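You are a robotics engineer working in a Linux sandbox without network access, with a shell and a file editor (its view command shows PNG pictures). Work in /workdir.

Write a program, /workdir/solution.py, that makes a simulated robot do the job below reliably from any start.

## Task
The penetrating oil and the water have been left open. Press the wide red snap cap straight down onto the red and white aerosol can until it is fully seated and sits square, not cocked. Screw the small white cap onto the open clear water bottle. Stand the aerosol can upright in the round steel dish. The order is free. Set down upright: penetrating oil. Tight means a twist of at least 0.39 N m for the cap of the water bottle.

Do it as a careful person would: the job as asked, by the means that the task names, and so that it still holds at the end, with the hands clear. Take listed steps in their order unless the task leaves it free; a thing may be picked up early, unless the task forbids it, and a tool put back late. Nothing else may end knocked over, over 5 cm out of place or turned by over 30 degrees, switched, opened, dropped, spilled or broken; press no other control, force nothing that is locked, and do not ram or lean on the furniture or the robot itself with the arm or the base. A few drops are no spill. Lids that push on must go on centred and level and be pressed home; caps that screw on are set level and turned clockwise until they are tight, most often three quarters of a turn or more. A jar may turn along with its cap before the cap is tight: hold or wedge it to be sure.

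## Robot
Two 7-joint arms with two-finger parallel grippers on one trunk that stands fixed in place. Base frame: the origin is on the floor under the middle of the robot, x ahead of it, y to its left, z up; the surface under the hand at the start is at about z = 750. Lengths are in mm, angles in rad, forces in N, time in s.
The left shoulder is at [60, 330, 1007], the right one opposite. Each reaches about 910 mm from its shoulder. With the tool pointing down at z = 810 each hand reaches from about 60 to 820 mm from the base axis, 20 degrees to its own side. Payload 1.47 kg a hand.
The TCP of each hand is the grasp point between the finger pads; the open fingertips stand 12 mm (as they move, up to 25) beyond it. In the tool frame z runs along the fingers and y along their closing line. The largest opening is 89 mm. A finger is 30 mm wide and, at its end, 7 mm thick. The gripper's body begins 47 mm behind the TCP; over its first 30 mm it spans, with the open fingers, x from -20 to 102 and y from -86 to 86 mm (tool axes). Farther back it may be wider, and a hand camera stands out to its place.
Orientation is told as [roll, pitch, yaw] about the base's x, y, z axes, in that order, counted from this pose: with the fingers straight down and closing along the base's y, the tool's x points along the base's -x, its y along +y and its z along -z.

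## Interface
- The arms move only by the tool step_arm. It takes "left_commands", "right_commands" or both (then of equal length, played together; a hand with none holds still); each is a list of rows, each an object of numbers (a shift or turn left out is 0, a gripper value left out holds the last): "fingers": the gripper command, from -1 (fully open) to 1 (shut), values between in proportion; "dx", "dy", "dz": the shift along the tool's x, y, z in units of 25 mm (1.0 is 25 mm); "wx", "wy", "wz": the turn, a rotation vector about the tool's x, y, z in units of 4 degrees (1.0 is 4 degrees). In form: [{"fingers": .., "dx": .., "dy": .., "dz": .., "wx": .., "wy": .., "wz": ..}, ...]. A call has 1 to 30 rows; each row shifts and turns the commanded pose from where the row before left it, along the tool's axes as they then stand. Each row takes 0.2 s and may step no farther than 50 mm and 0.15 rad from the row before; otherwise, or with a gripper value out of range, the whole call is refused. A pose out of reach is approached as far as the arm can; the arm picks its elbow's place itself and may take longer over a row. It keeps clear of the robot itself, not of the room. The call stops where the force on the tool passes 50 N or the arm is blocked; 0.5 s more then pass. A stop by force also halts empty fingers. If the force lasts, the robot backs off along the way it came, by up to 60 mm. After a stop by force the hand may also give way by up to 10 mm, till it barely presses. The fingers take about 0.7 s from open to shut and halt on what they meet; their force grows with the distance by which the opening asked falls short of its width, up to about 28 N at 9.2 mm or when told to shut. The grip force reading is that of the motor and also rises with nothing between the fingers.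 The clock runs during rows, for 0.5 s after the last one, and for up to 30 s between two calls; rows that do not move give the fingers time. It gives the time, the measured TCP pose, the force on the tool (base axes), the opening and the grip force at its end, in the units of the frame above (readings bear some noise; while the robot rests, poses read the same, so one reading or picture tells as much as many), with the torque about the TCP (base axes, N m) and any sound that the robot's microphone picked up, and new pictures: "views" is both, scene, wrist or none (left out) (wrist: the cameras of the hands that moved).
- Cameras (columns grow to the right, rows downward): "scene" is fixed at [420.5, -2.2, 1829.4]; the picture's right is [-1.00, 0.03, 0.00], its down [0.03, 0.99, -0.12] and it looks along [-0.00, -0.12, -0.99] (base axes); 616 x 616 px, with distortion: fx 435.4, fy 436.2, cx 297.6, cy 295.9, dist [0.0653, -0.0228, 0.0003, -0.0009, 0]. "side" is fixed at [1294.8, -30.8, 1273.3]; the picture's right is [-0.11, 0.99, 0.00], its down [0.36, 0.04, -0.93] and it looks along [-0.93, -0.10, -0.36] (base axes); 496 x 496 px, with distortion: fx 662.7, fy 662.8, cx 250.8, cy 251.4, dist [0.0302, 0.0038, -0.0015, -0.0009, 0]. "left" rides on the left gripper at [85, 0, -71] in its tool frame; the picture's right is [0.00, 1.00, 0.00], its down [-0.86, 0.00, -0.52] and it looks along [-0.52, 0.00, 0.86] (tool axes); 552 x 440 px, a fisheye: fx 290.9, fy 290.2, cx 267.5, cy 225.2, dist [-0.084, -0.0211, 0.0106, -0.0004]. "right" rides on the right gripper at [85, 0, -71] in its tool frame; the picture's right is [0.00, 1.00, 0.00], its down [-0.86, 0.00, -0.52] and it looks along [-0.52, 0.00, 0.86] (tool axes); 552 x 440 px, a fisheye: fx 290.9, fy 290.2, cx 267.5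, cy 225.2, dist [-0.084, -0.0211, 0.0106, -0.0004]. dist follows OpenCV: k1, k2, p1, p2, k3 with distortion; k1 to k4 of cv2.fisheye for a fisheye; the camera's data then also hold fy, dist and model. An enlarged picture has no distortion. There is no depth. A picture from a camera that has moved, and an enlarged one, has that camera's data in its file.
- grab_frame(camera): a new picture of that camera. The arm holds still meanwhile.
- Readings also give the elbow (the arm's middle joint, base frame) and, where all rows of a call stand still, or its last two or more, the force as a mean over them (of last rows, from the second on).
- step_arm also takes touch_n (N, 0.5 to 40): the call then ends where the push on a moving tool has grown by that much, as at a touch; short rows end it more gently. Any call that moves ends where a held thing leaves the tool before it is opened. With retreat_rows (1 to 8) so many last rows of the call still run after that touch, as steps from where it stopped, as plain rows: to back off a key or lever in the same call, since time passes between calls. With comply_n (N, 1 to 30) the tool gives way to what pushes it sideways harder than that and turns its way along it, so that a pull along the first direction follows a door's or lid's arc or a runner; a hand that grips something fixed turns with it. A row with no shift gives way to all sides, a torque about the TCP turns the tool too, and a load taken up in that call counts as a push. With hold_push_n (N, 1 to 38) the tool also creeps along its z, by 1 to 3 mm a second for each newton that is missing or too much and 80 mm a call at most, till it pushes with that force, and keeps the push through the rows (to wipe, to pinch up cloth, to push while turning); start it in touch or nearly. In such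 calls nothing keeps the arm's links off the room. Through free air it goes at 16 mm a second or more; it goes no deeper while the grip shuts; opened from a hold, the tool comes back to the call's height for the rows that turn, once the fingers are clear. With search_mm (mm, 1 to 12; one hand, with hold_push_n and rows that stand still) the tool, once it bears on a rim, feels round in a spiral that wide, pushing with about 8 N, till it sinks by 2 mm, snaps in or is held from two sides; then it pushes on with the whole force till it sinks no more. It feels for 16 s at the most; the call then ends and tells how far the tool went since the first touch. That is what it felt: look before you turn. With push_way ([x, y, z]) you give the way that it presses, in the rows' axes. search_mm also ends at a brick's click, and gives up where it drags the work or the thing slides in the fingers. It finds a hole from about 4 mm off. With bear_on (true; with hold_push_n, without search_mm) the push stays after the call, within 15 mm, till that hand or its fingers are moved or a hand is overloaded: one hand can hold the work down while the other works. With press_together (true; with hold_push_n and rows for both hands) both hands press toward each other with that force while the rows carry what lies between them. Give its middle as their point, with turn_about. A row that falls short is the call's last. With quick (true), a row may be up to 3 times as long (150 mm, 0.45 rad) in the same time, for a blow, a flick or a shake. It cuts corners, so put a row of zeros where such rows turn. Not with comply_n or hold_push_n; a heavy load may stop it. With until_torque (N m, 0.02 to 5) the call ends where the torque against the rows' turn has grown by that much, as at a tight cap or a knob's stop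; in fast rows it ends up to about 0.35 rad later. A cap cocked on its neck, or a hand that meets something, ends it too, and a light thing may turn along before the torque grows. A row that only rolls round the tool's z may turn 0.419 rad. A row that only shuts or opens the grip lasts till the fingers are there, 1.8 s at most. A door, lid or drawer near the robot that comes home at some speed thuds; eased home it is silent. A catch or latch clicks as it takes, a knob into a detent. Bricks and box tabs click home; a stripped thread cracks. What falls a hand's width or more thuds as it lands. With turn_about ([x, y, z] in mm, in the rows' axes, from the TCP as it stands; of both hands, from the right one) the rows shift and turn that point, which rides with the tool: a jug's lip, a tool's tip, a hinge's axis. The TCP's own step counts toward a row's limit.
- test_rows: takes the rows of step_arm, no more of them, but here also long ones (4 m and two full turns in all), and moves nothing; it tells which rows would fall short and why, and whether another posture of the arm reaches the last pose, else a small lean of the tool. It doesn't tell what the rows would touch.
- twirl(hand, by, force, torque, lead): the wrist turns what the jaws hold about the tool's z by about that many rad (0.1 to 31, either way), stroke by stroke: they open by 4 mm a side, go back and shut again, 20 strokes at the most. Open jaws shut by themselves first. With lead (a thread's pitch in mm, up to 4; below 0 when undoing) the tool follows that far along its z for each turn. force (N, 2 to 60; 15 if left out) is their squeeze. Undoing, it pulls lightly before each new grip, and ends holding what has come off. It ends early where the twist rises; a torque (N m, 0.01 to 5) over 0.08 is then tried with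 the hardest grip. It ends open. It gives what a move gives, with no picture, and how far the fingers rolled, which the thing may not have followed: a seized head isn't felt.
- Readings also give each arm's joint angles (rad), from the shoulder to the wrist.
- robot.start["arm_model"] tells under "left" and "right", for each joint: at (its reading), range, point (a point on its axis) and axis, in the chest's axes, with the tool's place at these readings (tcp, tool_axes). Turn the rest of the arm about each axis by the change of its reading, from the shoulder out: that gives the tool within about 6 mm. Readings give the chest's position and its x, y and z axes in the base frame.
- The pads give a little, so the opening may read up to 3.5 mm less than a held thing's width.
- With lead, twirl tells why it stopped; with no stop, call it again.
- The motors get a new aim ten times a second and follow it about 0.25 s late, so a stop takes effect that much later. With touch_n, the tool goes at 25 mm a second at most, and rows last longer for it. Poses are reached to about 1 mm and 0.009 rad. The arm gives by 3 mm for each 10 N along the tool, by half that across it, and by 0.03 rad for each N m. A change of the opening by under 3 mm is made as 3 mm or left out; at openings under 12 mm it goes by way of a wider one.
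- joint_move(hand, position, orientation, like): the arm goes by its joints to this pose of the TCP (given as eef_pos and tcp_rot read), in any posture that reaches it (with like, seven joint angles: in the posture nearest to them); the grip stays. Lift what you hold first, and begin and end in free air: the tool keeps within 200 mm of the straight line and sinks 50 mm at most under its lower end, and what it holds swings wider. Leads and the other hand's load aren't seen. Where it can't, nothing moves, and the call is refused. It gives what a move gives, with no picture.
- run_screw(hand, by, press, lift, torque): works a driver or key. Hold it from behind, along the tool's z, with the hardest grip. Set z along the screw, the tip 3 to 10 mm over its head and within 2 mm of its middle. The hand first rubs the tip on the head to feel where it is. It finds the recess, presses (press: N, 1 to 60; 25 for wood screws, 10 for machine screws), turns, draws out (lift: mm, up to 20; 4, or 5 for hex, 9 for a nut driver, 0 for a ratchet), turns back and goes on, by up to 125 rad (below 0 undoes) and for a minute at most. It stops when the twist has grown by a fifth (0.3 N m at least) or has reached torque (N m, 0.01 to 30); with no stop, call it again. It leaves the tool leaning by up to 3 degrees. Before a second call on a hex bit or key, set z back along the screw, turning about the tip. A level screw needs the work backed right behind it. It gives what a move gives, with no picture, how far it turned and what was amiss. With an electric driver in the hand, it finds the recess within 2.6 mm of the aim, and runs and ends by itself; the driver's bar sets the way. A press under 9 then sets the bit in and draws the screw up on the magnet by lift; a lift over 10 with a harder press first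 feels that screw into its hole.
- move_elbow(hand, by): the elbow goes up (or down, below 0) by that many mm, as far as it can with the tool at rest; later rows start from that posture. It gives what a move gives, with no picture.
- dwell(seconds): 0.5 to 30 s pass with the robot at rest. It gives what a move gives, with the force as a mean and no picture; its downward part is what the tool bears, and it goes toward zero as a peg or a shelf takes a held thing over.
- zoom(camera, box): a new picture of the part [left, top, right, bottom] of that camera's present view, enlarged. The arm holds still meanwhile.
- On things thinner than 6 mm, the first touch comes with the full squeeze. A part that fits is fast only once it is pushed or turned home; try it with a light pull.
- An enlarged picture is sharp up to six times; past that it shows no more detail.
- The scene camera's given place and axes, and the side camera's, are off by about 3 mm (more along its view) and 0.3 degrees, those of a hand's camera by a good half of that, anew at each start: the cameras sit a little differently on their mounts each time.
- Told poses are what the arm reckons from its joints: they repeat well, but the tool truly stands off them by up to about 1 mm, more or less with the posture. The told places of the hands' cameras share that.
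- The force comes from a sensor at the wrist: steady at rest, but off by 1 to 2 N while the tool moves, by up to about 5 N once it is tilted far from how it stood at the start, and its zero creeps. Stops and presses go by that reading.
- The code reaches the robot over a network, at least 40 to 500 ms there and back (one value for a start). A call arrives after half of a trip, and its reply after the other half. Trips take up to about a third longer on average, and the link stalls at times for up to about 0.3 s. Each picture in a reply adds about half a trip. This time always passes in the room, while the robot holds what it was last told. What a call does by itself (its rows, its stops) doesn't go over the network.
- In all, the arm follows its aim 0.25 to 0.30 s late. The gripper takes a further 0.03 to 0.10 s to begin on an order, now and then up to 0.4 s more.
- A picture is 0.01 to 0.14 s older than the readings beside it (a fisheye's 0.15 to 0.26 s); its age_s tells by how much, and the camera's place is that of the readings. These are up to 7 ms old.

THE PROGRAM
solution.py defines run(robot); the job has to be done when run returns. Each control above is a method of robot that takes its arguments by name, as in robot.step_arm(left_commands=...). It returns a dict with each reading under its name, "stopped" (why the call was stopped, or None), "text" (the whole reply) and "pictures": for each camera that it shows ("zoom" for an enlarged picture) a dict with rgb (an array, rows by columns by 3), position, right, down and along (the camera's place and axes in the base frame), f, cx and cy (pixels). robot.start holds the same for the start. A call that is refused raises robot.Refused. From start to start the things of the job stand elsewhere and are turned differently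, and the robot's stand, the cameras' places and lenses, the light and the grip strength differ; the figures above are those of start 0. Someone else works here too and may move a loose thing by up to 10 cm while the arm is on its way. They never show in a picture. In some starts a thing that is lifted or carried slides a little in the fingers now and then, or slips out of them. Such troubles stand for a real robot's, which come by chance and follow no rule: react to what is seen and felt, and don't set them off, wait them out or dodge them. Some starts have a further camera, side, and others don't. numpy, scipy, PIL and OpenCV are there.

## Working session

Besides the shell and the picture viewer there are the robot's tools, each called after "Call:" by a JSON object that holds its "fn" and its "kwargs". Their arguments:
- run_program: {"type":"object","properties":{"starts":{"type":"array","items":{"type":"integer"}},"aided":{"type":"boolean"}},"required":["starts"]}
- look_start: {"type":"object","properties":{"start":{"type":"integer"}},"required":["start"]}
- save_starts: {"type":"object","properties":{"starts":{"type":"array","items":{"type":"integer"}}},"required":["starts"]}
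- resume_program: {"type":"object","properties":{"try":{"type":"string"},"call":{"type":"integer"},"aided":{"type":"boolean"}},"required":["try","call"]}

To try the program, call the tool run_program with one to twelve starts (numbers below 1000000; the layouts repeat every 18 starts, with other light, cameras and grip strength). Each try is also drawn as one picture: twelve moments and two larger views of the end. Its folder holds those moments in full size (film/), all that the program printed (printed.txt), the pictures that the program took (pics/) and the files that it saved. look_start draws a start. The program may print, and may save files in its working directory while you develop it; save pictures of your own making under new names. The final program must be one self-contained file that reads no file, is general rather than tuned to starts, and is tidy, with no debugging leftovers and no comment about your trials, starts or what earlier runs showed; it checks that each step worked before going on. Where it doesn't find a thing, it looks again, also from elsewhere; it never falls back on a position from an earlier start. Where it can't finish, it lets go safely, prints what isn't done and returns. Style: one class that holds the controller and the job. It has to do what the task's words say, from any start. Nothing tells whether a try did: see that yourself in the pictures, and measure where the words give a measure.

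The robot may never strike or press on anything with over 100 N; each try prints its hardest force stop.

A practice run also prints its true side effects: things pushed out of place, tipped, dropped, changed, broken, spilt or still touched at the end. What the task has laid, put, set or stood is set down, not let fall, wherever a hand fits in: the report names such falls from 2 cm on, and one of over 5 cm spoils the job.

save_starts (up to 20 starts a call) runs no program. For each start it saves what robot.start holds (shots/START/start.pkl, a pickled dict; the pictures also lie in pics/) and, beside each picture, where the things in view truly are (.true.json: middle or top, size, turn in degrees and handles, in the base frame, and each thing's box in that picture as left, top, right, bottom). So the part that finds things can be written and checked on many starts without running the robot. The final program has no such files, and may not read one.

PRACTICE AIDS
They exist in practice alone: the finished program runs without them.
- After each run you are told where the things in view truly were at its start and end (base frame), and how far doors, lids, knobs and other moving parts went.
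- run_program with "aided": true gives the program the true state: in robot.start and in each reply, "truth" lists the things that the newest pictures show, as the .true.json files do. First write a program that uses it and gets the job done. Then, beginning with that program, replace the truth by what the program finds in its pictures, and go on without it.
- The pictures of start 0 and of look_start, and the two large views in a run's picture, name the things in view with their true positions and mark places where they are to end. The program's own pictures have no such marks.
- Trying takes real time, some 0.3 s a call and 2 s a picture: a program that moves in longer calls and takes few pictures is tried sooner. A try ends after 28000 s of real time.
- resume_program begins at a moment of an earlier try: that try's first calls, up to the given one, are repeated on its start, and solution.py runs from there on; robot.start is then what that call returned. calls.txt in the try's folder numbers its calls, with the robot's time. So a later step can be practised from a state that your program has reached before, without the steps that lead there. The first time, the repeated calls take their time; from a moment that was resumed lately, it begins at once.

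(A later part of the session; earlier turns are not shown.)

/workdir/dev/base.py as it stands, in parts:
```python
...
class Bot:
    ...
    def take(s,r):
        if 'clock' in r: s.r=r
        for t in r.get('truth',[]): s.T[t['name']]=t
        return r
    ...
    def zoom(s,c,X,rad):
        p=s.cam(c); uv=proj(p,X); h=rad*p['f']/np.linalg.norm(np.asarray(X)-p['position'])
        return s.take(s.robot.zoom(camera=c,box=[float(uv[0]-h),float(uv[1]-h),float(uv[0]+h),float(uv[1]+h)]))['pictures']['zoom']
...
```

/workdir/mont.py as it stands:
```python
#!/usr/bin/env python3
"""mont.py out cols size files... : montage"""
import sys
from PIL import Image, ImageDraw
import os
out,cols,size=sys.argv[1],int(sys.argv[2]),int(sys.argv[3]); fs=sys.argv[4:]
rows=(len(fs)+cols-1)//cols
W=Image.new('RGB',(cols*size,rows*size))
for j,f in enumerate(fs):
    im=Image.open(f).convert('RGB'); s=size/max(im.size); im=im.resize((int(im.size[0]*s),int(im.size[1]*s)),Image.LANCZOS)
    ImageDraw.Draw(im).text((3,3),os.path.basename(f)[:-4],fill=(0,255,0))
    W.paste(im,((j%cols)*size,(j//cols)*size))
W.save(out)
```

View /tmp/m.png

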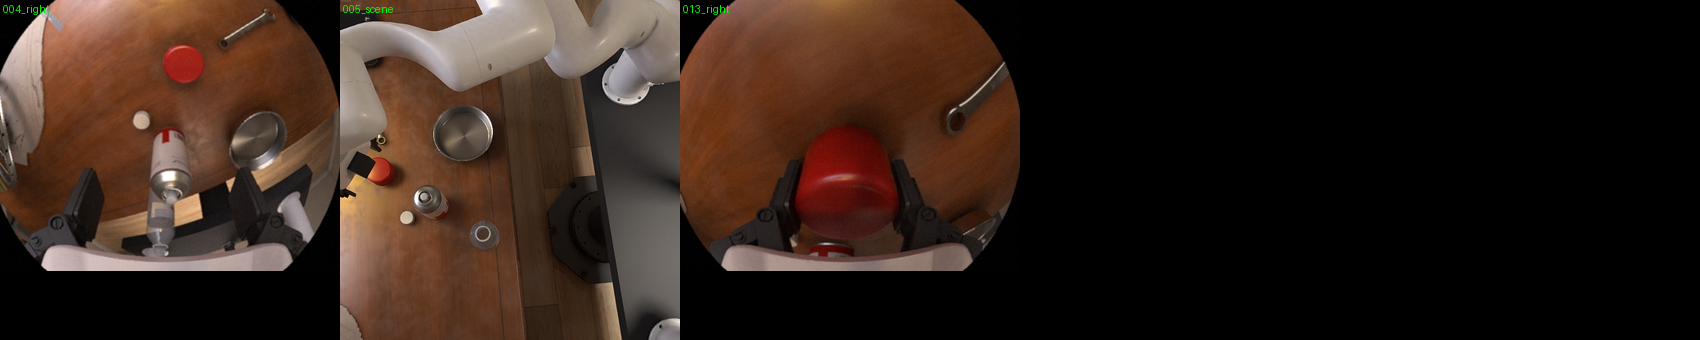

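```bash
cd /workdir; ls; cat dev/kin.py dev/base.py dev/plan.py; cat solution.py
```

```text
dev
mont.py
pics
runs
shots
solution.py
start0
import numpy as np, pickle
from scipy.spatial.transform import Rotation as Rot
DOWN=np.diag([-1.,1,-1])
class Arm:
    def __init__(s,m,chest,axes):
        A=np.array(axes).T
        s.at=np.array(m['at']); s.rng=np.array(m['range'])
        s.pt=np.array(m['point'])@A.T+chest; s.ax=np.array(m['axis'])@A.T
        s.ax/=np.linalg.norm(s.ax,axis=1)[:,None]
        s.tcp=A@m['tcp']+chest; s.R=A@np.array(m['tool_axes']).T
        s.K=np.array([np.cross(np.eye(3),a) for a in s.ax]); s.K2=s.K@s.K
    def fk(s,q):
        d=q-s.at
        Rs=np.eye(3)+np.sin(d)[:,None,None]*s.K+(1-np.cos(d))[:,None,None]*s.K2
        R=np.eye(3); t=np.zeros(3); P=np.empty((7,3)); W=np.empty((7,3))
        for i in range(7):
            P[i]=R@s.pt[i]+t; W[i]=R@s.ax[i]
            R=R@Rs[i]; t=P[i]-R@s.pt[i]
        return R@s.tcp+t,R@s.R,P,W
    def ik(s,p,R,q0,it=60,margin=0.08):
        q=np.array(q0,float)
        for _ in range(it):
            x,Rx,P,W=s.fk(q)
            E=R@Rx.T
            e=np.r_[(p-x)/300,Rot.from_matrix(E).as_rotvec()]
            n=np.linalg.norm(e)
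            if n<1e-3: return q
            J=np.vstack([np.cross(W,x-P).T/300,W.T])
            if n>0.4: e*=0.4/n
            q=np.clip(q+J.T@np.linalg.solve(J@J.T+1e-3*np.eye(6),e),s.rng[:,0]+margin,s.rng[:,1]-margin)
        return None
def frame(az,tilt,roll=0):
    # az: heading of the fingers when tilted; camera on the +az side when tilt=0 (on top when tilted)
    h=np.array([np.cos(az),np.sin(az),0]); up=np.array([0,0,1.])
    z=np.sin(tilt)*h-np.cos(tilt)*up; x=np.cos(tilt)*h+np.sin(tilt)*up
    return np.column_stack([x,np.cross(z,x),z])@Rot.from_rotvec([0,0,roll]).as_matrix()
if __name__=='__main__':
    np.set_printoptions(precision=2,suppress=True,linewidth=150)
    s=pickle.load(open('/workdir/shots/0/start.pkl','rb'))
    for h in ('left','right'):
        a=Arm(s['arm_model'][h],np.array(s['chest position']),s['chest axes'])
        x,R,P,W=a.fk(np.zeros(7)); print(h,x,R,P,W,sep='\n')
        s2=pickle.load(open('/workdir/shots/7/start.pkl','rb'))
        print(a.fk(np.array(s2[h+'_joint angles']))[0],s2[h+'_eef_pos'])
        for i in range(0,18,3): print(pickle.load(open(f'/workdir/shots/{i}/start.pkl','rb'))[h+'_joint angles'])
    a=Arm(s['arm_model']['right'],np.array(s['chest position']),s['chest axes'])
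    for z in (760,800,870,940,1000,1100):
        out=[]
        for tilt in (0,0.3,0.6,0.9,1.2,1.57):
            q=np.array([0,0.2,0,1.2,0,1.0,0]); ok=[]
            for r in range(500,1000,10):
                q2=a.ik(np.array([60+r,-330,z]),frame(0,tilt),q,100)
                if q2 is not None: q=q2; ok.append(r)
            out.append((min(ok),max(ok)) if ok else None)
        print(z,out)
import numpy as np, pickle
from scipy.spatial.transform import Rotation as Rot
from kin import Arm, frame, DOWN
np.set_printoptions(precision=2,suppress=True,linewidth=170)
def proj(p, X):
    d=np.asarray(X,float)-p['position']
    x,y,z=d@p['right'],d@p['down'],d@p['along']
    if p.get('model')=='fisheye':
        r=np.hypot(x,y); t=np.arctan2(r,z); k=p['dist']
        s=t*(1+k[0]*t**2+k[1]*t**4+k[2]*t**6+k[3]*t**8)/np.maximum(r,1e-9)
        a,b=x*s,y*s
    else:
        a,b=x/z,y/z
        if 'dist' in p:
            r2=a*a+b*b; k=p['dist']; s=1+k[0]*r2+k[1]*r2*r2; a,b=a*s,b*s
    return np.stack([p['f']*a+p['cx'],p.get('fy',p['f'])*b+p['cy']],-1)
class Bot:
    def __init__(s,robot):
        s.robot=robot; s.r=robot.start; s.T={}; s.pics=dict(robot.start.get('pictures',{}))
        st=robot.start
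        if 'arm_model' not in st: st=pickle.load(open('/workdir/shots/0/start.pkl','rb'))
        s.arm={h:Arm(st['arm_model'][h],np.array(st['chest position']),st['chest axes']) for h in('left','right')}
        s.take(s.r)
    def take(s,r):
        if 'clock' in r: s.r=r
        for t in r.get('truth',[]): s.T[t['name']]=t
        return r
    def pose(s,h):
        return np.array(s.r[h+'_eef_pos']),Rot.from_euler('xyz',s.r[h+'_tcp_rot']).as_matrix()@DOWN
    def q(s,h): return np.array(s.r[h+'_joint angles'])
    def show(s,tag,h):
        r=s.r
        print(f"[{r['clock']:.1f}] {tag}: p",r[h+'_eef_pos'],'r',r[h+'_tcp_rot'],'F',r[h+'_ft_force'],'M',r[h+'_moment'],'w',r[h+'_width'],r[h+'_finger_force'],'q',s.q(h),'stop',r['stopped'],{k:v for k,v in r.items() if k not in('text','truth','pictures','stopped','clock','arm_model') and not k.startswith(('left_','right_','chest')) and 'joints allow' not in k})
    def rows(s,h,p,R,step=30,turn=0.12):
        p0,R0=s.pose(h); w=Rot.from_matrix(R0.T@R).as_rotvec(); d=np.asarray(p)-p0
        n=int(max(1,np.ceil(np.linalg.norm(d)/step),np.ceil(np.linalg.norm(w)/turn)))
        out=[]
        for i in range(n):
            t=(R0@Rot.from_rotvec(w*i/n).as_matrix()).T@d/n/25; a=np.degrees(w/n)/4
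            out.append(dict(zip(('dx','dy','dz','wx','wy','wz'),map(float,[*t,*a]))))
        return out
    def step(s,h,rows,**k):
        return s.take(s.robot.step_arm(**{h+'_commands':rows},**k))
    def go(s,h,p,R=None,step=30,**k):
        if R is None: R=s.pose(h)[1]
        rows=s.rows(h,p,R,step)
        for i in range(0,len(rows),30):
            r=s.step(h,rows[i:i+30],**k)
            if r['stopped']: break
        return r
    def grip(s,h,w):
        return s.step(h,[{'fingers':float(np.clip(1-2*w/89,-1,1))}])
    def jump(s,h,p,R,like=None):
        k={} if like is None else {'like':[float(x) for x in like]}
        return s.take(s.robot.joint_move(hand=h,position=[float(x) for x in p],orientation=[float(x) for x in Rot.from_matrix(R@DOWN).as_euler('xyz')],**k))
    def cam(s,c):
        p=dict(s.pics[c])
        if c in('left','right'):
            x,R=s.pose(c); p['position']=x+R@[85,0,-71]; p['right']=R[:,1]; p['down']=R@[-.8557,0,-.5175]; p['along']=R@[-.5175,0,.8557]
        return p
    def zoom(s,c,X,rad):
        p=s.cam(c); uv=proj(p,X); h=rad*p['f']/np.linalg.norm(np.asarray(X)-p['position'])
        return s.take(s.robot.zoom(camera=c,box=[float(uv[0]-h),float(uv[1]-h),float(uv[0]+h),float(uv[1]+h)]))['pictures']['zoom']
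    def tell(s,*names):
        for n in names:
            t=s.T[n]; print('     ',n,t['centre'],'tilt',t['tilt'],'yaw',t['yaw'],t['foot_top_z'])
from base import *
from scipy.spatial import cKDTree
def box(lo,hi,step=16):
    ax=[np.linspace(a,b,int(np.ceil((b-a)/step))+1) for a,b in zip(lo,hi)]
    g=np.stack(np.meshgrid(*ax),-1).reshape(-1,3)
    return np.c_[g,np.zeros(len(g))]
def tip(w): return 25.5-13.5*(w/89)**2.8
def hand_pts(w):
    a=w/2; e=tip(w)
    half=np.vstack([box((-15,a,e-40),(15,a+7,e)),[(0,a+9,e-22,8),(0,a+15,e-48,12),(0,42+.4*w,-35-.35*w,10)]])
    return np.vstack([half,half*[1,-1,1,1],box((-21,-46,-75),(21,46,-47),20),box((-56,-17,-118),(-33,17,-82),25),
        [(0,22,-95,31),(0,-22,-95,31),(0,10,-130,38),(0,-10,-130,38),(92,0,-83,20),(60,0,-108,10),(0,0,-170,42),(0,0,-210,40),(0,0,-245,40)]])
def arm_pts(a,q):
    x,R,P,W=a.fk(q)
    sh,el,wr=P[1],P[3],P[5]
    knee=wr+W[4]*np.sign((el-wr)@W[4])*342
    out=[(*(sh+(el-sh)*t),62) for t in (0,.33,.66,1)]+[(*(wr+(knee-wr)*t),52) for t in (0.15,.3,.45,.6,.8,1)]
    out+=[(*(wr+W[5]*t),45) for t in(-25,25)]
    return np.array(out)
def place(pts,p,R):
    return np.c_[pts[:,:3]@R.T+p,pts[:,3]]
def clear_cyl(pts,cyls):
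    if not len(cyls): return 1e3
    c=np.asarray(cyls,float)
    dr=np.hypot(pts[:,None,0]-c[:,0],pts[:,None,1]-c[:,1])-c[:,2]; dz=pts[:,None,2]-c[:,3]
    d=np.where((dr>0)&(dz>0),np.hypot(dr,dz),np.maximum(dr,dz))
    return (d-pts[:,3:]).min()
def clear_pts(A,B):
    return (np.linalg.norm(A[:,None,:3]-B[None,:,:3],axis=2)-A[:,3:]-B[:,3]).min()
def postures(a,p,R,n=14,seed=0):
    rng=np.random.default_rng(seed); out=[]
    for i in range(n):
        q0=np.array([rng.uniform(-1.5,1.5),rng.uniform(-.5,.5),rng.uniform(-1,1),1.7,rng.uniform(-2.5,2.5),rng.uniform(-1,1.6),rng.uniform(-2.5,2.5)])
        q=a.ik(p,R,q0,80,margin=0.15)
        if q is not None: out.append(q)
    return out
if __name__=='__main__':
    s=pickle.load(open('/workdir/shots/0/start.pkl','rb'))
    A={h:Arm(s['arm_model'][h],np.array(s['chest position']),s['chest axes']) for h in('left','right')}
    def best(h,p,az,tilt,roll):
        a=A[h]; R=frame(np.radians(az),np.radians(tilt),roll); res=[]
        for q in postures(a,np.array(p,float),R):
            pts=arm_pts(a,q); x,_,P,W=a.fk(q)
            J=np.vstack([np.cross(W,x-P).T/300,W.T]); sv=np.linalg.svd(J)[1][-1]
            m=np.minimum(q-a.rng[:,0],a.rng[:,1]-q).min()
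            c=(pts[:,2]-pts[:,3]).min()-750
            res.append((min(c/80,m/.5,sv/.3),c,m,sv,q))
        if res:
            r=max(res,key=lambda r:r[0]); print(h,p,az,tilt,roll,np.array(r[:4]),r[4])
    for az in (-90,-60,-30,0):
        for tilt,roll,z in((80,0,845),(68,np.pi,862)): best('left',(448,85,z),az,tilt,roll)
    for az in (-30,0,30,60,90): best('right',(732,-64,845),az,70,0)
    for az in (-30,0,30,60,90,120): best('right',(441,-163,860),az,70,0)
    for az in (-30,0,30,60,90,120): best('right',(273,-110,860),az,70,0)
import sys; sys.path.insert(0,'/workdir/dev')
from plan import *
CAN='penetrating oil can'; LID='lid'; DISH='steel parts dish'
def run(robot):
    b=Bot(robot); h='right'; f=open('log.txt','w')
    def log(tag,n=LID):
        r=b.r; t=b.T[n]; x,R=b.pose(h)
        print(tag,r[h+'_eef_pos'],'F',r[h+'_ft_force'],'w',r[h+'_width'],t['centre'],t['tilt'],'in',R.T@(t['centre']-x),'can',b.T[CAN]['centre'][:2],b.T[CAN]['tilt'],(r['stopped'] or '')[:20],{k:v for k,v in r.items() if k not in('text','truth','pictures','stopped','clock') and not k.startswith(('left_','right_','chest','stopped')) and 'joints allow' not in k},file=f,flush=True)
    b.go('left',[330,400,1150])
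    R=frame(np.radians(-30),0)
    b.jump(h,[690,-90,1000],R,[0.4,0.4,0,1.3,0,1.3,0.9]); b.take(robot.grab_frame(camera=h)); b.take(robot.grab_frame(camera='scene'))
    L=np.array(b.T[LID]['centre'][:2]); C=np.array(b.T[CAN]['centre'][:2])
    b.go(h,np.r_[L,900],R); b.go(h,np.r_[L,780],R)
    for w in (64,61,58,0): b.grip(h,w); log('grip %d'%w); print(b.r[h+'_finger_force'],file=f)
    b.take(robot.grab_frame(camera=h))
    b.go(h,np.r_[L,960],R); log('up')
    b.go(h,np.r_[C,960]-85*R[:,0],R); b.zoom(h,np.r_[C,890],45); b.take(robot.grab_frame(camera=h))
    for off in (0,3,6):
        C=np.array(b.T[CAN]['centre'][:2])
        b.go(h,np.r_[C,950]+off*R[:,0],R); log('over %d'%off)
        b.step(h,[{'dz':0.12}]*20,touch_n=3); log('touch')
        b.step(h,[{'dz':0.08}]*2+[{}]*2); log('more')
        b.step(h,[{'dz':-0.5}]*4)
    C=np.array(b.T[CAN]['centre'][:2])
    b.go(h,np.r_[C,950],R); b.step(h,[{'dz':0.12}]*20,touch_n=3); log('touch'); b.zoom('side',np.r_[C,890],60)
    for i in range(14):
        b.step(h,[{'dz':0.1}]+[{}]*2); log('press')
        if b.r[h+'_ft_force'][2]>38: break
    b.zoom('side',np.r_[C,890],60)
```

View /workdir/start0/pics/000_scene.png

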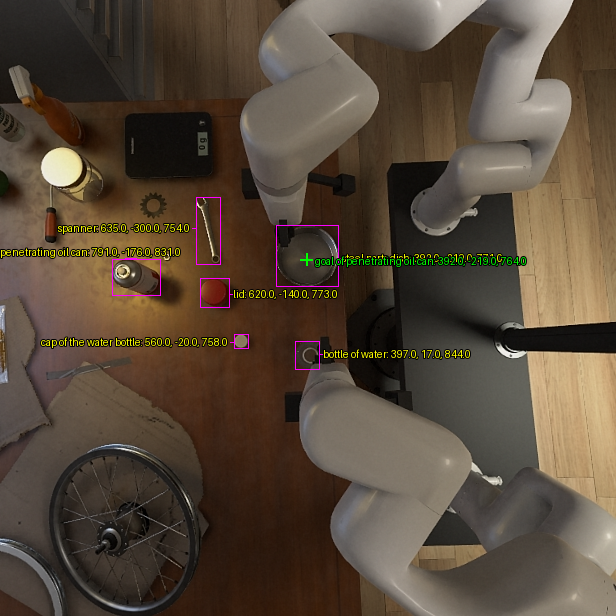

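View /workdir/start0/pics/000_side.png

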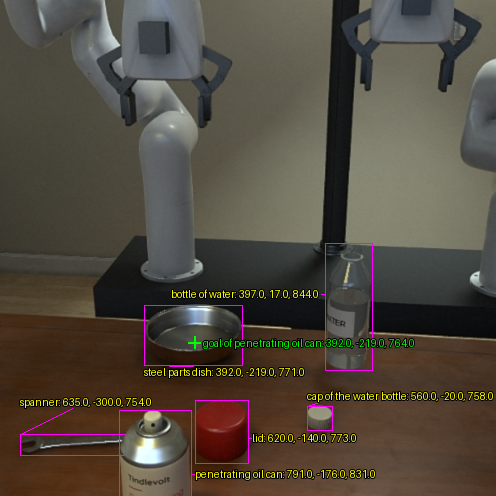

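```bash
cd /workdir; python - <<'E'
import re
s=open('dev/base.py').read()
s=s.replace("""        return s.take(s.robot.zoom(camera=c,box=[float(uv[0]-h),float(uv[1]-h),float(uv[0]+h),float(uv[1]+h)]))['pictures']['zoom']""",
"""        H,W=s.pics[c]['rgb'].shape[:2]; h=min(h,min(H,W)/2-1); uv=np.clip(uv,h,[W-1-h,H-1-h])
        return s.take(s.robot.zoom(camera=c,box=[float(uv[0]-h),float(uv[1]-h),float(uv[0]+h),float(uv[1]+h)]))['pictures']['zoom']""")
open('dev/base.py','w').write(s)
E
cat runs/012_start22/log.txt; python - <<'E'
import pickle
for i in range(18):
    s=pickle.load(open(f'/workdir/shots/{i}/start.pkl','rb')); print(i,list(s['pictures']),end=' ')
    import json
    t=json.load(open(f'/workdir/shots/{i}/pics/000_scene.true.json')) if False else None
    print()
E
ls shots/4 shots/4/pics
```

```text
grip 64 [719.9, -140.1, 780.3] F [0.2, 0.6, 1.4] w 64.7 [720.0, -140.0, 773.0] 0 in [ 0.04 -0.14  7.3 ] can [589.0, -41.0] 0  {}
1.6
grip 61 [719.8, -140.5, 780.5] F [-0.4, 0.1, 2.6] w 63.4 [720.0, -140.0, 773.0] 0 in [-0.08 -0.53  7.5 ] can [589.0, -41.0] 0  {}
6.0
grip 58 [720.0, -140.6, 780.8] F [-0.7, -0.3, 3.1] w 62.0 [720.0, -141.0, 773.0] 0 in [0.2  0.35 7.8 ] can [589.0, -41.0] 0  {}
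9.9
grip 0 [720.1, -140.5, 781.5] F [0.0, 0.1, 3.0] w 59.1 [720.0, -141.0, 773.0] 0 in [0.16 0.48 8.5 ] can [589.0, -41.0] 0  {}
25.1
up [719.1, -139.0, 958.6] F [0.3, 0.0, -0.1] w 58.7 [720.0, -139.0, 950.0] 0 in [ 0.78 -0.45  8.6 ] can [589.0, -41.0] 0  {}
0 ['scene', 'right', 'left', 'side'] 
1 ['scene', 'right', 'left', 'side'] 
2 ['scene', 'right', 'left', 'side'] 
3 ['scene', 'right', 'left', 'side'] 
4 ['scene', 'right', 'left', 'side'] 
5 ['scene', 'right', 'left', 'side'] 
6 ['scene', 'right', 'left', 'side'] 
7 ['scene', 'right', 'left', 'side'] 
8 ['scene', 'right', 'left', 'side'] 
9 ['scene', 'right', 'left', 'side'] 
10 ['scene', 'right', 'left', 'side'] 
11 ['scene', 'right', 'left', 'side'] 
12 ['scene', 'right', 'left', 'side'] 
13 ['scene', 'right', 'left', 'side'] 
14 ['scene', 'right', 'left', 'side'] 
15 ['scene', 'right', 'left', 'side'] 
16 ['scene', 'right', 'left', 'side'] 
17 ['scene', 'right', 'left', 'side'] 
shots/4:
pics
start.pkl

shots/4/pics:
000_left.json
000_left.png
000_left.true.json
000_right.json
000_right.png
000_right.true.json
000_scene.json
000_scene.png
000_scene.true.json
000_side.json
000_side.png
000_side.true.json
```

Call:
{"fn": "run_program", "kwargs": {"starts": [22], "aided": true}}

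```text
start 22: the program ran to its end; ended at 83 s after 45 calls; force stops 0; side effects: lubricant is still touched; lubricant/cap is still touched; picture: runs/013_start22/film.png
truly, at the start (base frame, mm): penetrating oil can middle [589.0, -41.0, 831.0], turned -105.0 degrees; bottle of water middle [471.0, 49.0, 844.0], turned -47.0 degrees; nipple dish top [506.0, -216.0, 764.0], turned 109.0 degrees; steel parts dish middle [506.0, -216.0, 771.0], turned 109.0 degrees
truly, at the end (base frame, mm): penetrating oil can middle [594.0, -41.0, 831.0], turned -103.0 degrees; bottle of water middle [471.0, 49.0, 844.0], turned -47.0 degrees; nipple dish top [506.0, -216.0, 764.0], turned 109.0 degrees; lid middle [594.0, -41.0, 903.0], turned -86.0 degrees; cap of the water bottle middle [660.0, -20.0, 758.0], turned -90.0 degrees; steel parts dish middle [506.0, -216.0, 771.0], turned 109.0 degrees; spanner middle [735.0, -300.0, 754.0], turned -78.0 degrees; axle nut middle [840.0, -235.0, 754.0], turned -90.0 degrees
truly, parts that move: spoke 8 anticlockwise of the valve hole turns from 0 (shut) to 25 (open) degrees: 0 at the start, 0 to 0 on the way, 0 at the end; kitchen scale tare button slides from 0 (shut) to 2 (open) mm: -0 at the start, -0 to -0 on the way, -0 at the end
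```

```bash
cd /workdir; cat runs/013_start22/log.txt | cut -c1-200; ls runs/013_start22/pics; ./mont.py pics/m.png 3 400 $(ls runs/013_start22/pics/*.png | tail -6)
```

```text
grip 64 [719.9, -140.1, 780.3] F [0.2, 0.6, 1.4] w 64.7 [720.0, -140.0, 773.0] 0 in [ 0.04 -0.14  7.3 ] can [589.0, -41.0] 0  {}
1.6
grip 61 [719.8, -140.5, 780.5] F [-0.4, 0.1, 2.6] w 63.4 [720.0, -140.0, 773.0] 0 in [-0.08 -0.53  7.5 ] can [589.0, -41.0] 0  {}
6.0
grip 58 [720.0, -140.6, 780.8] F [-0.7, -0.3, 3.1] w 62.0 [720.0, -141.0, 773.0] 0 in [0.2  0.35 7.8 ] can [589.0, -41.0] 0  {}
9.9
grip 0 [720.1, -140.5, 781.5] F [0.0, 0.1, 3.0] w 59.1 [720.0, -141.0, 773.0] 0 in [0.16 0.48 8.5 ] can [589.0, -41.0] 0  {}
25.1
up [719.0, -139.2, 958.6] F [0.3, 0.1, -0.4] w 58.7 [720.0, -139.0, 950.0] 0 in [ 0.77 -0.67  8.6 ] can [589.0, -41.0] 0  {}
over 0 [589.3, -41.5, 949.4] F [-0.1, 0.0, -0.1] w 61.7 [590.0, -41.0, 941.0] 0 in [ 0.34 -0.77  8.4 ] can [589.0, -41.0] 0  {}
touch [589.3, -41.6, 912.6] F [0.7, 0.1, -0.2] w 65.3 [590.0, -42.0, 905.0] 0 in [0.79 0.01 7.6 ] can [590.0, -42.0] 0 stopped in row 14 (r {}
more [589.9, -41.0, 911.3] F [-0.1, -0.1, 3.7] w 65.3 [590.0, -41.0, 904.0] 0 in [ 0.07 -0.04  7.3 ] can [590.0, -42.0] 0  {}
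over 3 [593.1, -43.4, 950.2] F [0.2, -0.2, -0.1] w 65.3 [593.0, -44.0, 943.0] 0 in [0.21 0.57 7.2 ] can [590.0, -42.0] 0  {}
touch [592.1, -42.4, 912.1] F [-0.4, 0.3, -0.2] w 65.3 [593.0, -43.0, 905.0] 0 in [1.08 0.05 7.1 ] can [592.0, -42.0] 1 stopped in row 15 (r {}
more [592.1, -42.3, 911.6] F [-1.8, 0.9, 3.8] w 65.3 [593.0, -42.0, 904.0] 0 in [ 0.64 -0.69  7.6 ] can [592.0, -42.0] 1  {}
over 6 [596.2, -44.8, 950.0] F [0.1, 0.1, -0.2] w 65.3 [597.0, -45.0, 943.0] 0 in [ 0.79 -0.23  7.  ] can [591.0, -42.0] 1  {}
touch [595.8, -44.4, 915.5] F [-0.4, 0.6, 0.1] w 65.3 [596.0, -44.0, 908.0] 0 in [-0.03 -0.45  7.5 ] can [591.0, -42.0] 1 stopped in row 14 (r {}
more [595.3, -43.3, 914.1] F [-1.9, 1.1, 3.5] w 65.3 [596.0, -44.0, 907.0] 1 in [0.98 0.28 7.1 ] can [591.0, -42.0] 0  {}
touch [590.9, -41.9, 911.5] F [-0.3, 0.2, 0.6] w 65.3 [591.0, -42.0, 904.0] 1 in [0.14 0.04 7.5 ] can [591.0, -42.0] 0 stopped in row 15 (r {}
press [591.1, -41.7, 911.3] F [-0.8, 0.0, 2.8] w 65.3 [592.0, -42.0, 904.0] 0 in [ 0.9  -0.18  7.3 ] can [591.0, -42.0] 0  {}
press [591.7, -41.3, 911.4] F [-2.0, -0.7, 7.0] w 65.3 [592.0, -41.0, 904.0] 0 in [ 0.08 -0.4   7.4 ] can [591.0, -42.0] 0  {}
press [591.3, -41.4, 911.3] F [-2.6, -0.5, 9.3] w 65.3 [592.0, -42.0, 904.0] 0 in [0.87 0.19 7.3 ] can [591.0, -42.0] 0  {}
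press [591.6, -41.1, 911.2] F [-3.7, -1.0, 13.2] w 65.3 [592.0, -41.0, 904.0] 0 in [ 0.26 -0.27  7.2 ] can [591.0, -41.0] 0  {}
press [591.8, -41.0, 911.2] F [-4.4, -1.8, 16.1] w 65.3 [592.0, -41.0, 904.0] 0 in [ 0.12 -0.06  7.2 ] can [591.0, -41.0] 0  {}
press [592.5, -40.7, 911.0] F [-4.9, -1.8, 19.1] w 65.3 [593.0, -41.0, 904.0] 1 in [0.52 0.09 7.  ] can [592.0, -41.0] 1  {}
press [592.9, -40.6, 909.7] F [-5.6, -3.2, 20.7] w 65.3 [593.0, -41.0, 903.0] 1 in [0.21 0.34 6.7 ] can [592.0, -41.0] 1  {'heard': 'snap'}
press [593.6, -41.3, 907.9] F [-5.6, -3.0, 21.6] w 65.3 [594.0, -41.0, 903.0] 1 in [ 0.16 -0.43  4.9 ] can [593.0, -41.0] 1  {}
press [593.6, -41.4, 907.5] F [-6.8, -3.7, 24.4] w 65.3 [594.0, -41.0, 903.0] 1 in [ 0.1  -0.52  4.5 ] can [593.0, -41.0] 1  {}
press [593.7, -42.3, 901.5] F [-3.2, -3.1, 18.6] w 64.7 [593.0, -42.0, 903.0] 0 in [-0.75  0.08 -1.5 ] can [593.0, -42.0] 0  {}
press [593.8, -42.2, 901.5] F [-5.1, -4.2, 22.1] w 64.7 [593.0, -42.0, 903.0] 0 in [-0.79  0.22 -1.51] can [593.0, -42.0] 0  {}
press [594.0, -41.8, 899.2] F [-4.7, -3.9, 22.7] w 64.7 [593.0, -41.0, 903.0] 0 in [-1.24 -0.21 -3.81] can [593.0, -41.0] 0  {}
press [594.0, -41.8, 899.2] F [-7.4, -5.2, 26.2] w 64.7 [593.0, -41.0, 903.0] 0 in [-1.24 -0.21 -3.81] can [593.0, -41.0] 0  {}
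press [594.1, -41.6, 899.1] F [-8.9, -6.1, 30.6] w 64.7 [594.0, -41.0, 903.0] 0 in [-0.36 -0.49 -3.9 ] can [594.0, -41.0] 0  {}
000_left.json
000_left.png
000_right.json
000_right.png
000_scene.json
000_scene.png
000_side.json
000_side.png
004_right.json
004_right.png
005_scene.json
005_scene.png
013_right.json
013_right.png
017_zoom.json
017_zoom.png
018_right.json
018_right.png
038_zoom.json
038_zoom.png
056_zoom.json
056_zoom.png
```

View /workdir/pics/m.png

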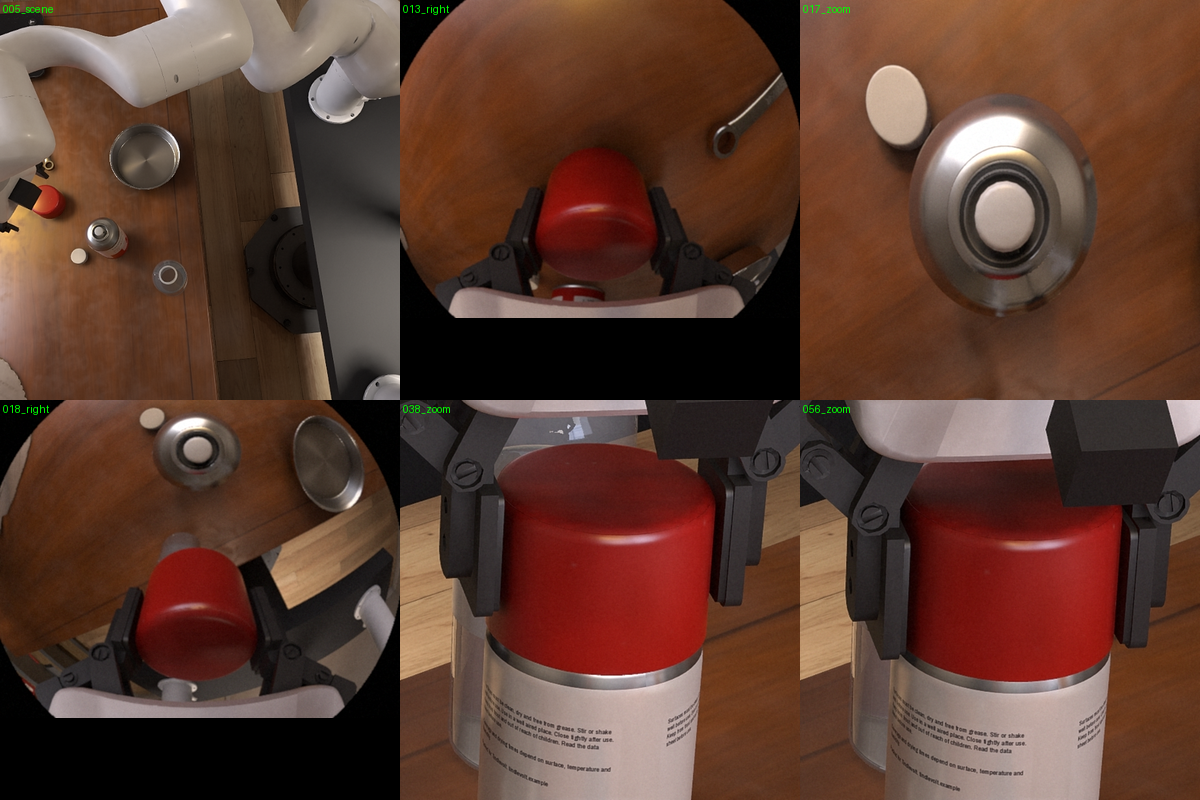

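```bash
cd /workdir
python - <<'E'
import pickle,json,numpy as np,cv2
np.set_printoptions(precision=2,suppress=True,linewidth=170)
for i in range(18):
    s=pickle.load(open(f'/workdir/shots/{i}/start.pkl','rb')); p=s['pictures']['scene']
    T={}
    for c in ('scene','side','left','right'):
        t=json.load(open(f'/workdir/shots/{i}/pics/000_{c}.true.json'))
        for x in (t if isinstance(t,list) else t['things']): T[x['name']]=x
    g=lambda n:[int(v) for v in T[n]['centre'][:2]] if n in T else None
    print(i,np.array(p['position']).round(),np.array(p['along']),int(p['f']),p['rgb'].shape[:2],'can',g('penetrating oil can'),'lid',g('lid'),'cap',g('cap of the water bottle'),'bot',g('bottle of water'),'dish',g('steel parts dish'),np.array(s['chest position']).round())
print(np.array(s['arm_model']['left']['range']).T,np.array(s['arm_model']['right']['range']).T)
for n in ('penetrating oil can','lid','bottle of water','cap of the water bottle','steel parts dish'): print(T.get(n))
print(cv2.imread('runs/013_start22/pics/017_zoom.png').shape, cv2.imread('runs/013_start22/pics/038_zoom.png').shape)
E
ls runs/ runs/009*; 
```

```text
0 [ 420.   -2. 1829.] [-0.   -0.12 -0.99] 435 (616, 616) can [791, -176] lid [620, -140] cap [560, -20] bot [397, 17] dish [392, -219] [   0.    0. 1007.]
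1 [ 476.  185. 1691.] [-0.06 -0.28 -0.96] 839 (616, 616) can [531, 33] lid None cap None bot [512, 126] dish [451, -148] [  -0.   -0. 1007.]
2 [ 558.  115. 2097.] [-0.07 -0.11 -0.99] 839 (616, 616) can [758, -50] lid [720, -140] cap [660, -20] bot [532, 188] dish [470, -75] [   0.   -0. 1007.]
3 [ 236.  108. 2218.] [ 0.12 -0.14 -0.98] 803 (616, 616) can [809, -124] lid [520, -140] cap [460, -20] bot [284, 55] dish [370, -229] [  -0.   -0. 1007.]
4 [ 499.   75. 1746.] [-0.14 -0.18 -0.97] 699 (616, 616) can [589, -41] lid None cap None bot [471, 49] dish [506, -216] [  -0.    0. 1007.]
5 [ 445.   82. 2124.] [ 0.01 -0.08 -1.  ] 839 (616, 616) can [732, -64] lid [620, -90] cap [560, 30] bot [448, 85] dish [441, -163] [  -0.    0. 1007.]
6 [ 696. -263. 1806.] [-0.16  0.28 -0.95] 584 (616, 616) can [883, -157] lid [670, -90] cap [610, 30] bot [532, 182] dish [428, 42] [   0.    0. 1007.]
7 [ 549.   74. 1755.] [ 0.   -0.16 -0.99] 535 (616, 616) can [783, -49] lid None cap None bot [557, 134] dish [474, -142] [   0.    0. 1007.]
8 [ 442.  174. 1824.] [ 0.01 -0.19 -0.98] 515 (616, 616) can [774, 21] lid [520, -40] cap [460, 80] bot [416, 151] dish [333, -133] [  -0.   -0. 1007.]
9 [ 486. -369. 1758.] [-0.01  0.38 -0.93] 614 (616, 616) can [737, -120] lid None cap [560, 30] bot [423, 86] dish [442, -209] [   0.    0. 1007.]
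10 [ 214.  205. 2170.] [ 0.1  -0.19 -0.98] 834 (616, 616) can [720, -146] lid [520, -140] cap [460, -20] bot [313, 194] dish [299, -78] [   0.    0. 1007.]
11 [ 652.   97. 2112.] [-0.17 -0.11 -0.98] 839 (616, 616) can [779, -39] lid None cap None bot [542, 105] dish [422, -72] [   0.    0. 1007.]
12 [ 255.   91. 1835.] [ 0.12 -0.15 -0.98] 525 (616, 616) can [784, -19] lid [520, -40] cap [460, 80] bot [299, 122] dish [273, -110] [  -0.    0. 1007.]
13 [ 585.  263. 1745.] [-0.21 -0.25 -0.95] 620 (616, 616) can [678, 9] lid [620, -90] cap [560, 30] bot [507, 304] dish [413, -32] [   0.    0. 1007.]
14 [ 486.   19. 1799.] [-0.01 -0.06 -1.  ] 527 (616, 616) can [759, -137] lid [670, -140] cap [610, -20] bot [443, 68] dish [451, -120] [   0.   -0. 1007.]
15 [ 379.   53. 2251.] [ 0.02 -0.06 -1.  ] 746 (616, 616) can [821, -111] lid [520, -140] cap [460, -20] bot [267, 81] dish [336, -123] [   0.    0. 1007.]
16 [ 580.   51. 1760.] [-0.05 -0.09 -0.99] 611 (616, 616) can [780, -83] lid None cap None bot [537, 133] dish [472, -100] [   0.   -0. 1007.]
17 [ 464.   -5. 1822.] [-0.03 -0.11 -0.99] 415 (616, 616) can [814, -166] lid None cap [560, 30] bot [491, 45] dish [357, -201] [   0.   -0. 1007.]
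[[-3.05 -2.02 -3.05 -0.05 -3.05 -1.66 -3.05]
 [ 3.05  2.06  3.05  3.16  3.05  3.11  3.05]] [[-3.05 -2.02 -3.05 -0.05 -3.05 -1.66 -3.05]
 [ 3.05  2.06  3.05  3.16  3.05  3.11  3.05]]
{'name': 'penetrating oil can', 'centre': [814.0, -166.0, 831.0], 'size': [66.0, 66.0, 162.0], 'yaw': -145.0, 'tilt': 0, 'foot_top_z': [750.0, 911.0], 'box': [302, 283, 343, 350]}
None
{'name': 'bottle of water', 'centre': [491.0, 45.0, 844.0], 'size': [62.0, 62.0, 188.0], 'yaw': 158.0, 'tilt': 0, 'foot_top_z': [750.0, 938.0], 'box': [415, 158, 481, 225]}
{'name': 'cap of the water bottle', 'centre': [560.0, 30.0, 758.0], 'size': [32.0, 32.0, 16.0], 'yaw': -90.0, 'tilt': 0, 'foot_top_z': [750.0, 766.0], 'box': [410, 195, 426, 213]}
{'name': 'steel parts dish', 'centre': [357.0, -201.0, 771.0], 'size': [150.0, 146.0, 42.0], 'yaw': -89.0, 'tilt': 0, 'foot_top_z': [750.0, 792.0], 'box': [274, 50, 373, 145]}
(552, 552, 3) (496, 496, 3)
runs/:
002_start5
003_start5
004_start5
005_start23
005_start5
006_start5
007_start5
008_start5
009_start5
010_start5
011_start23
011_start41
011_start5
011_start59
011_start77
011_start95
012_start22
013_start22

runs/009_start5:
calls.txt
film
film.png
pics
printed.txt
solution.py
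```

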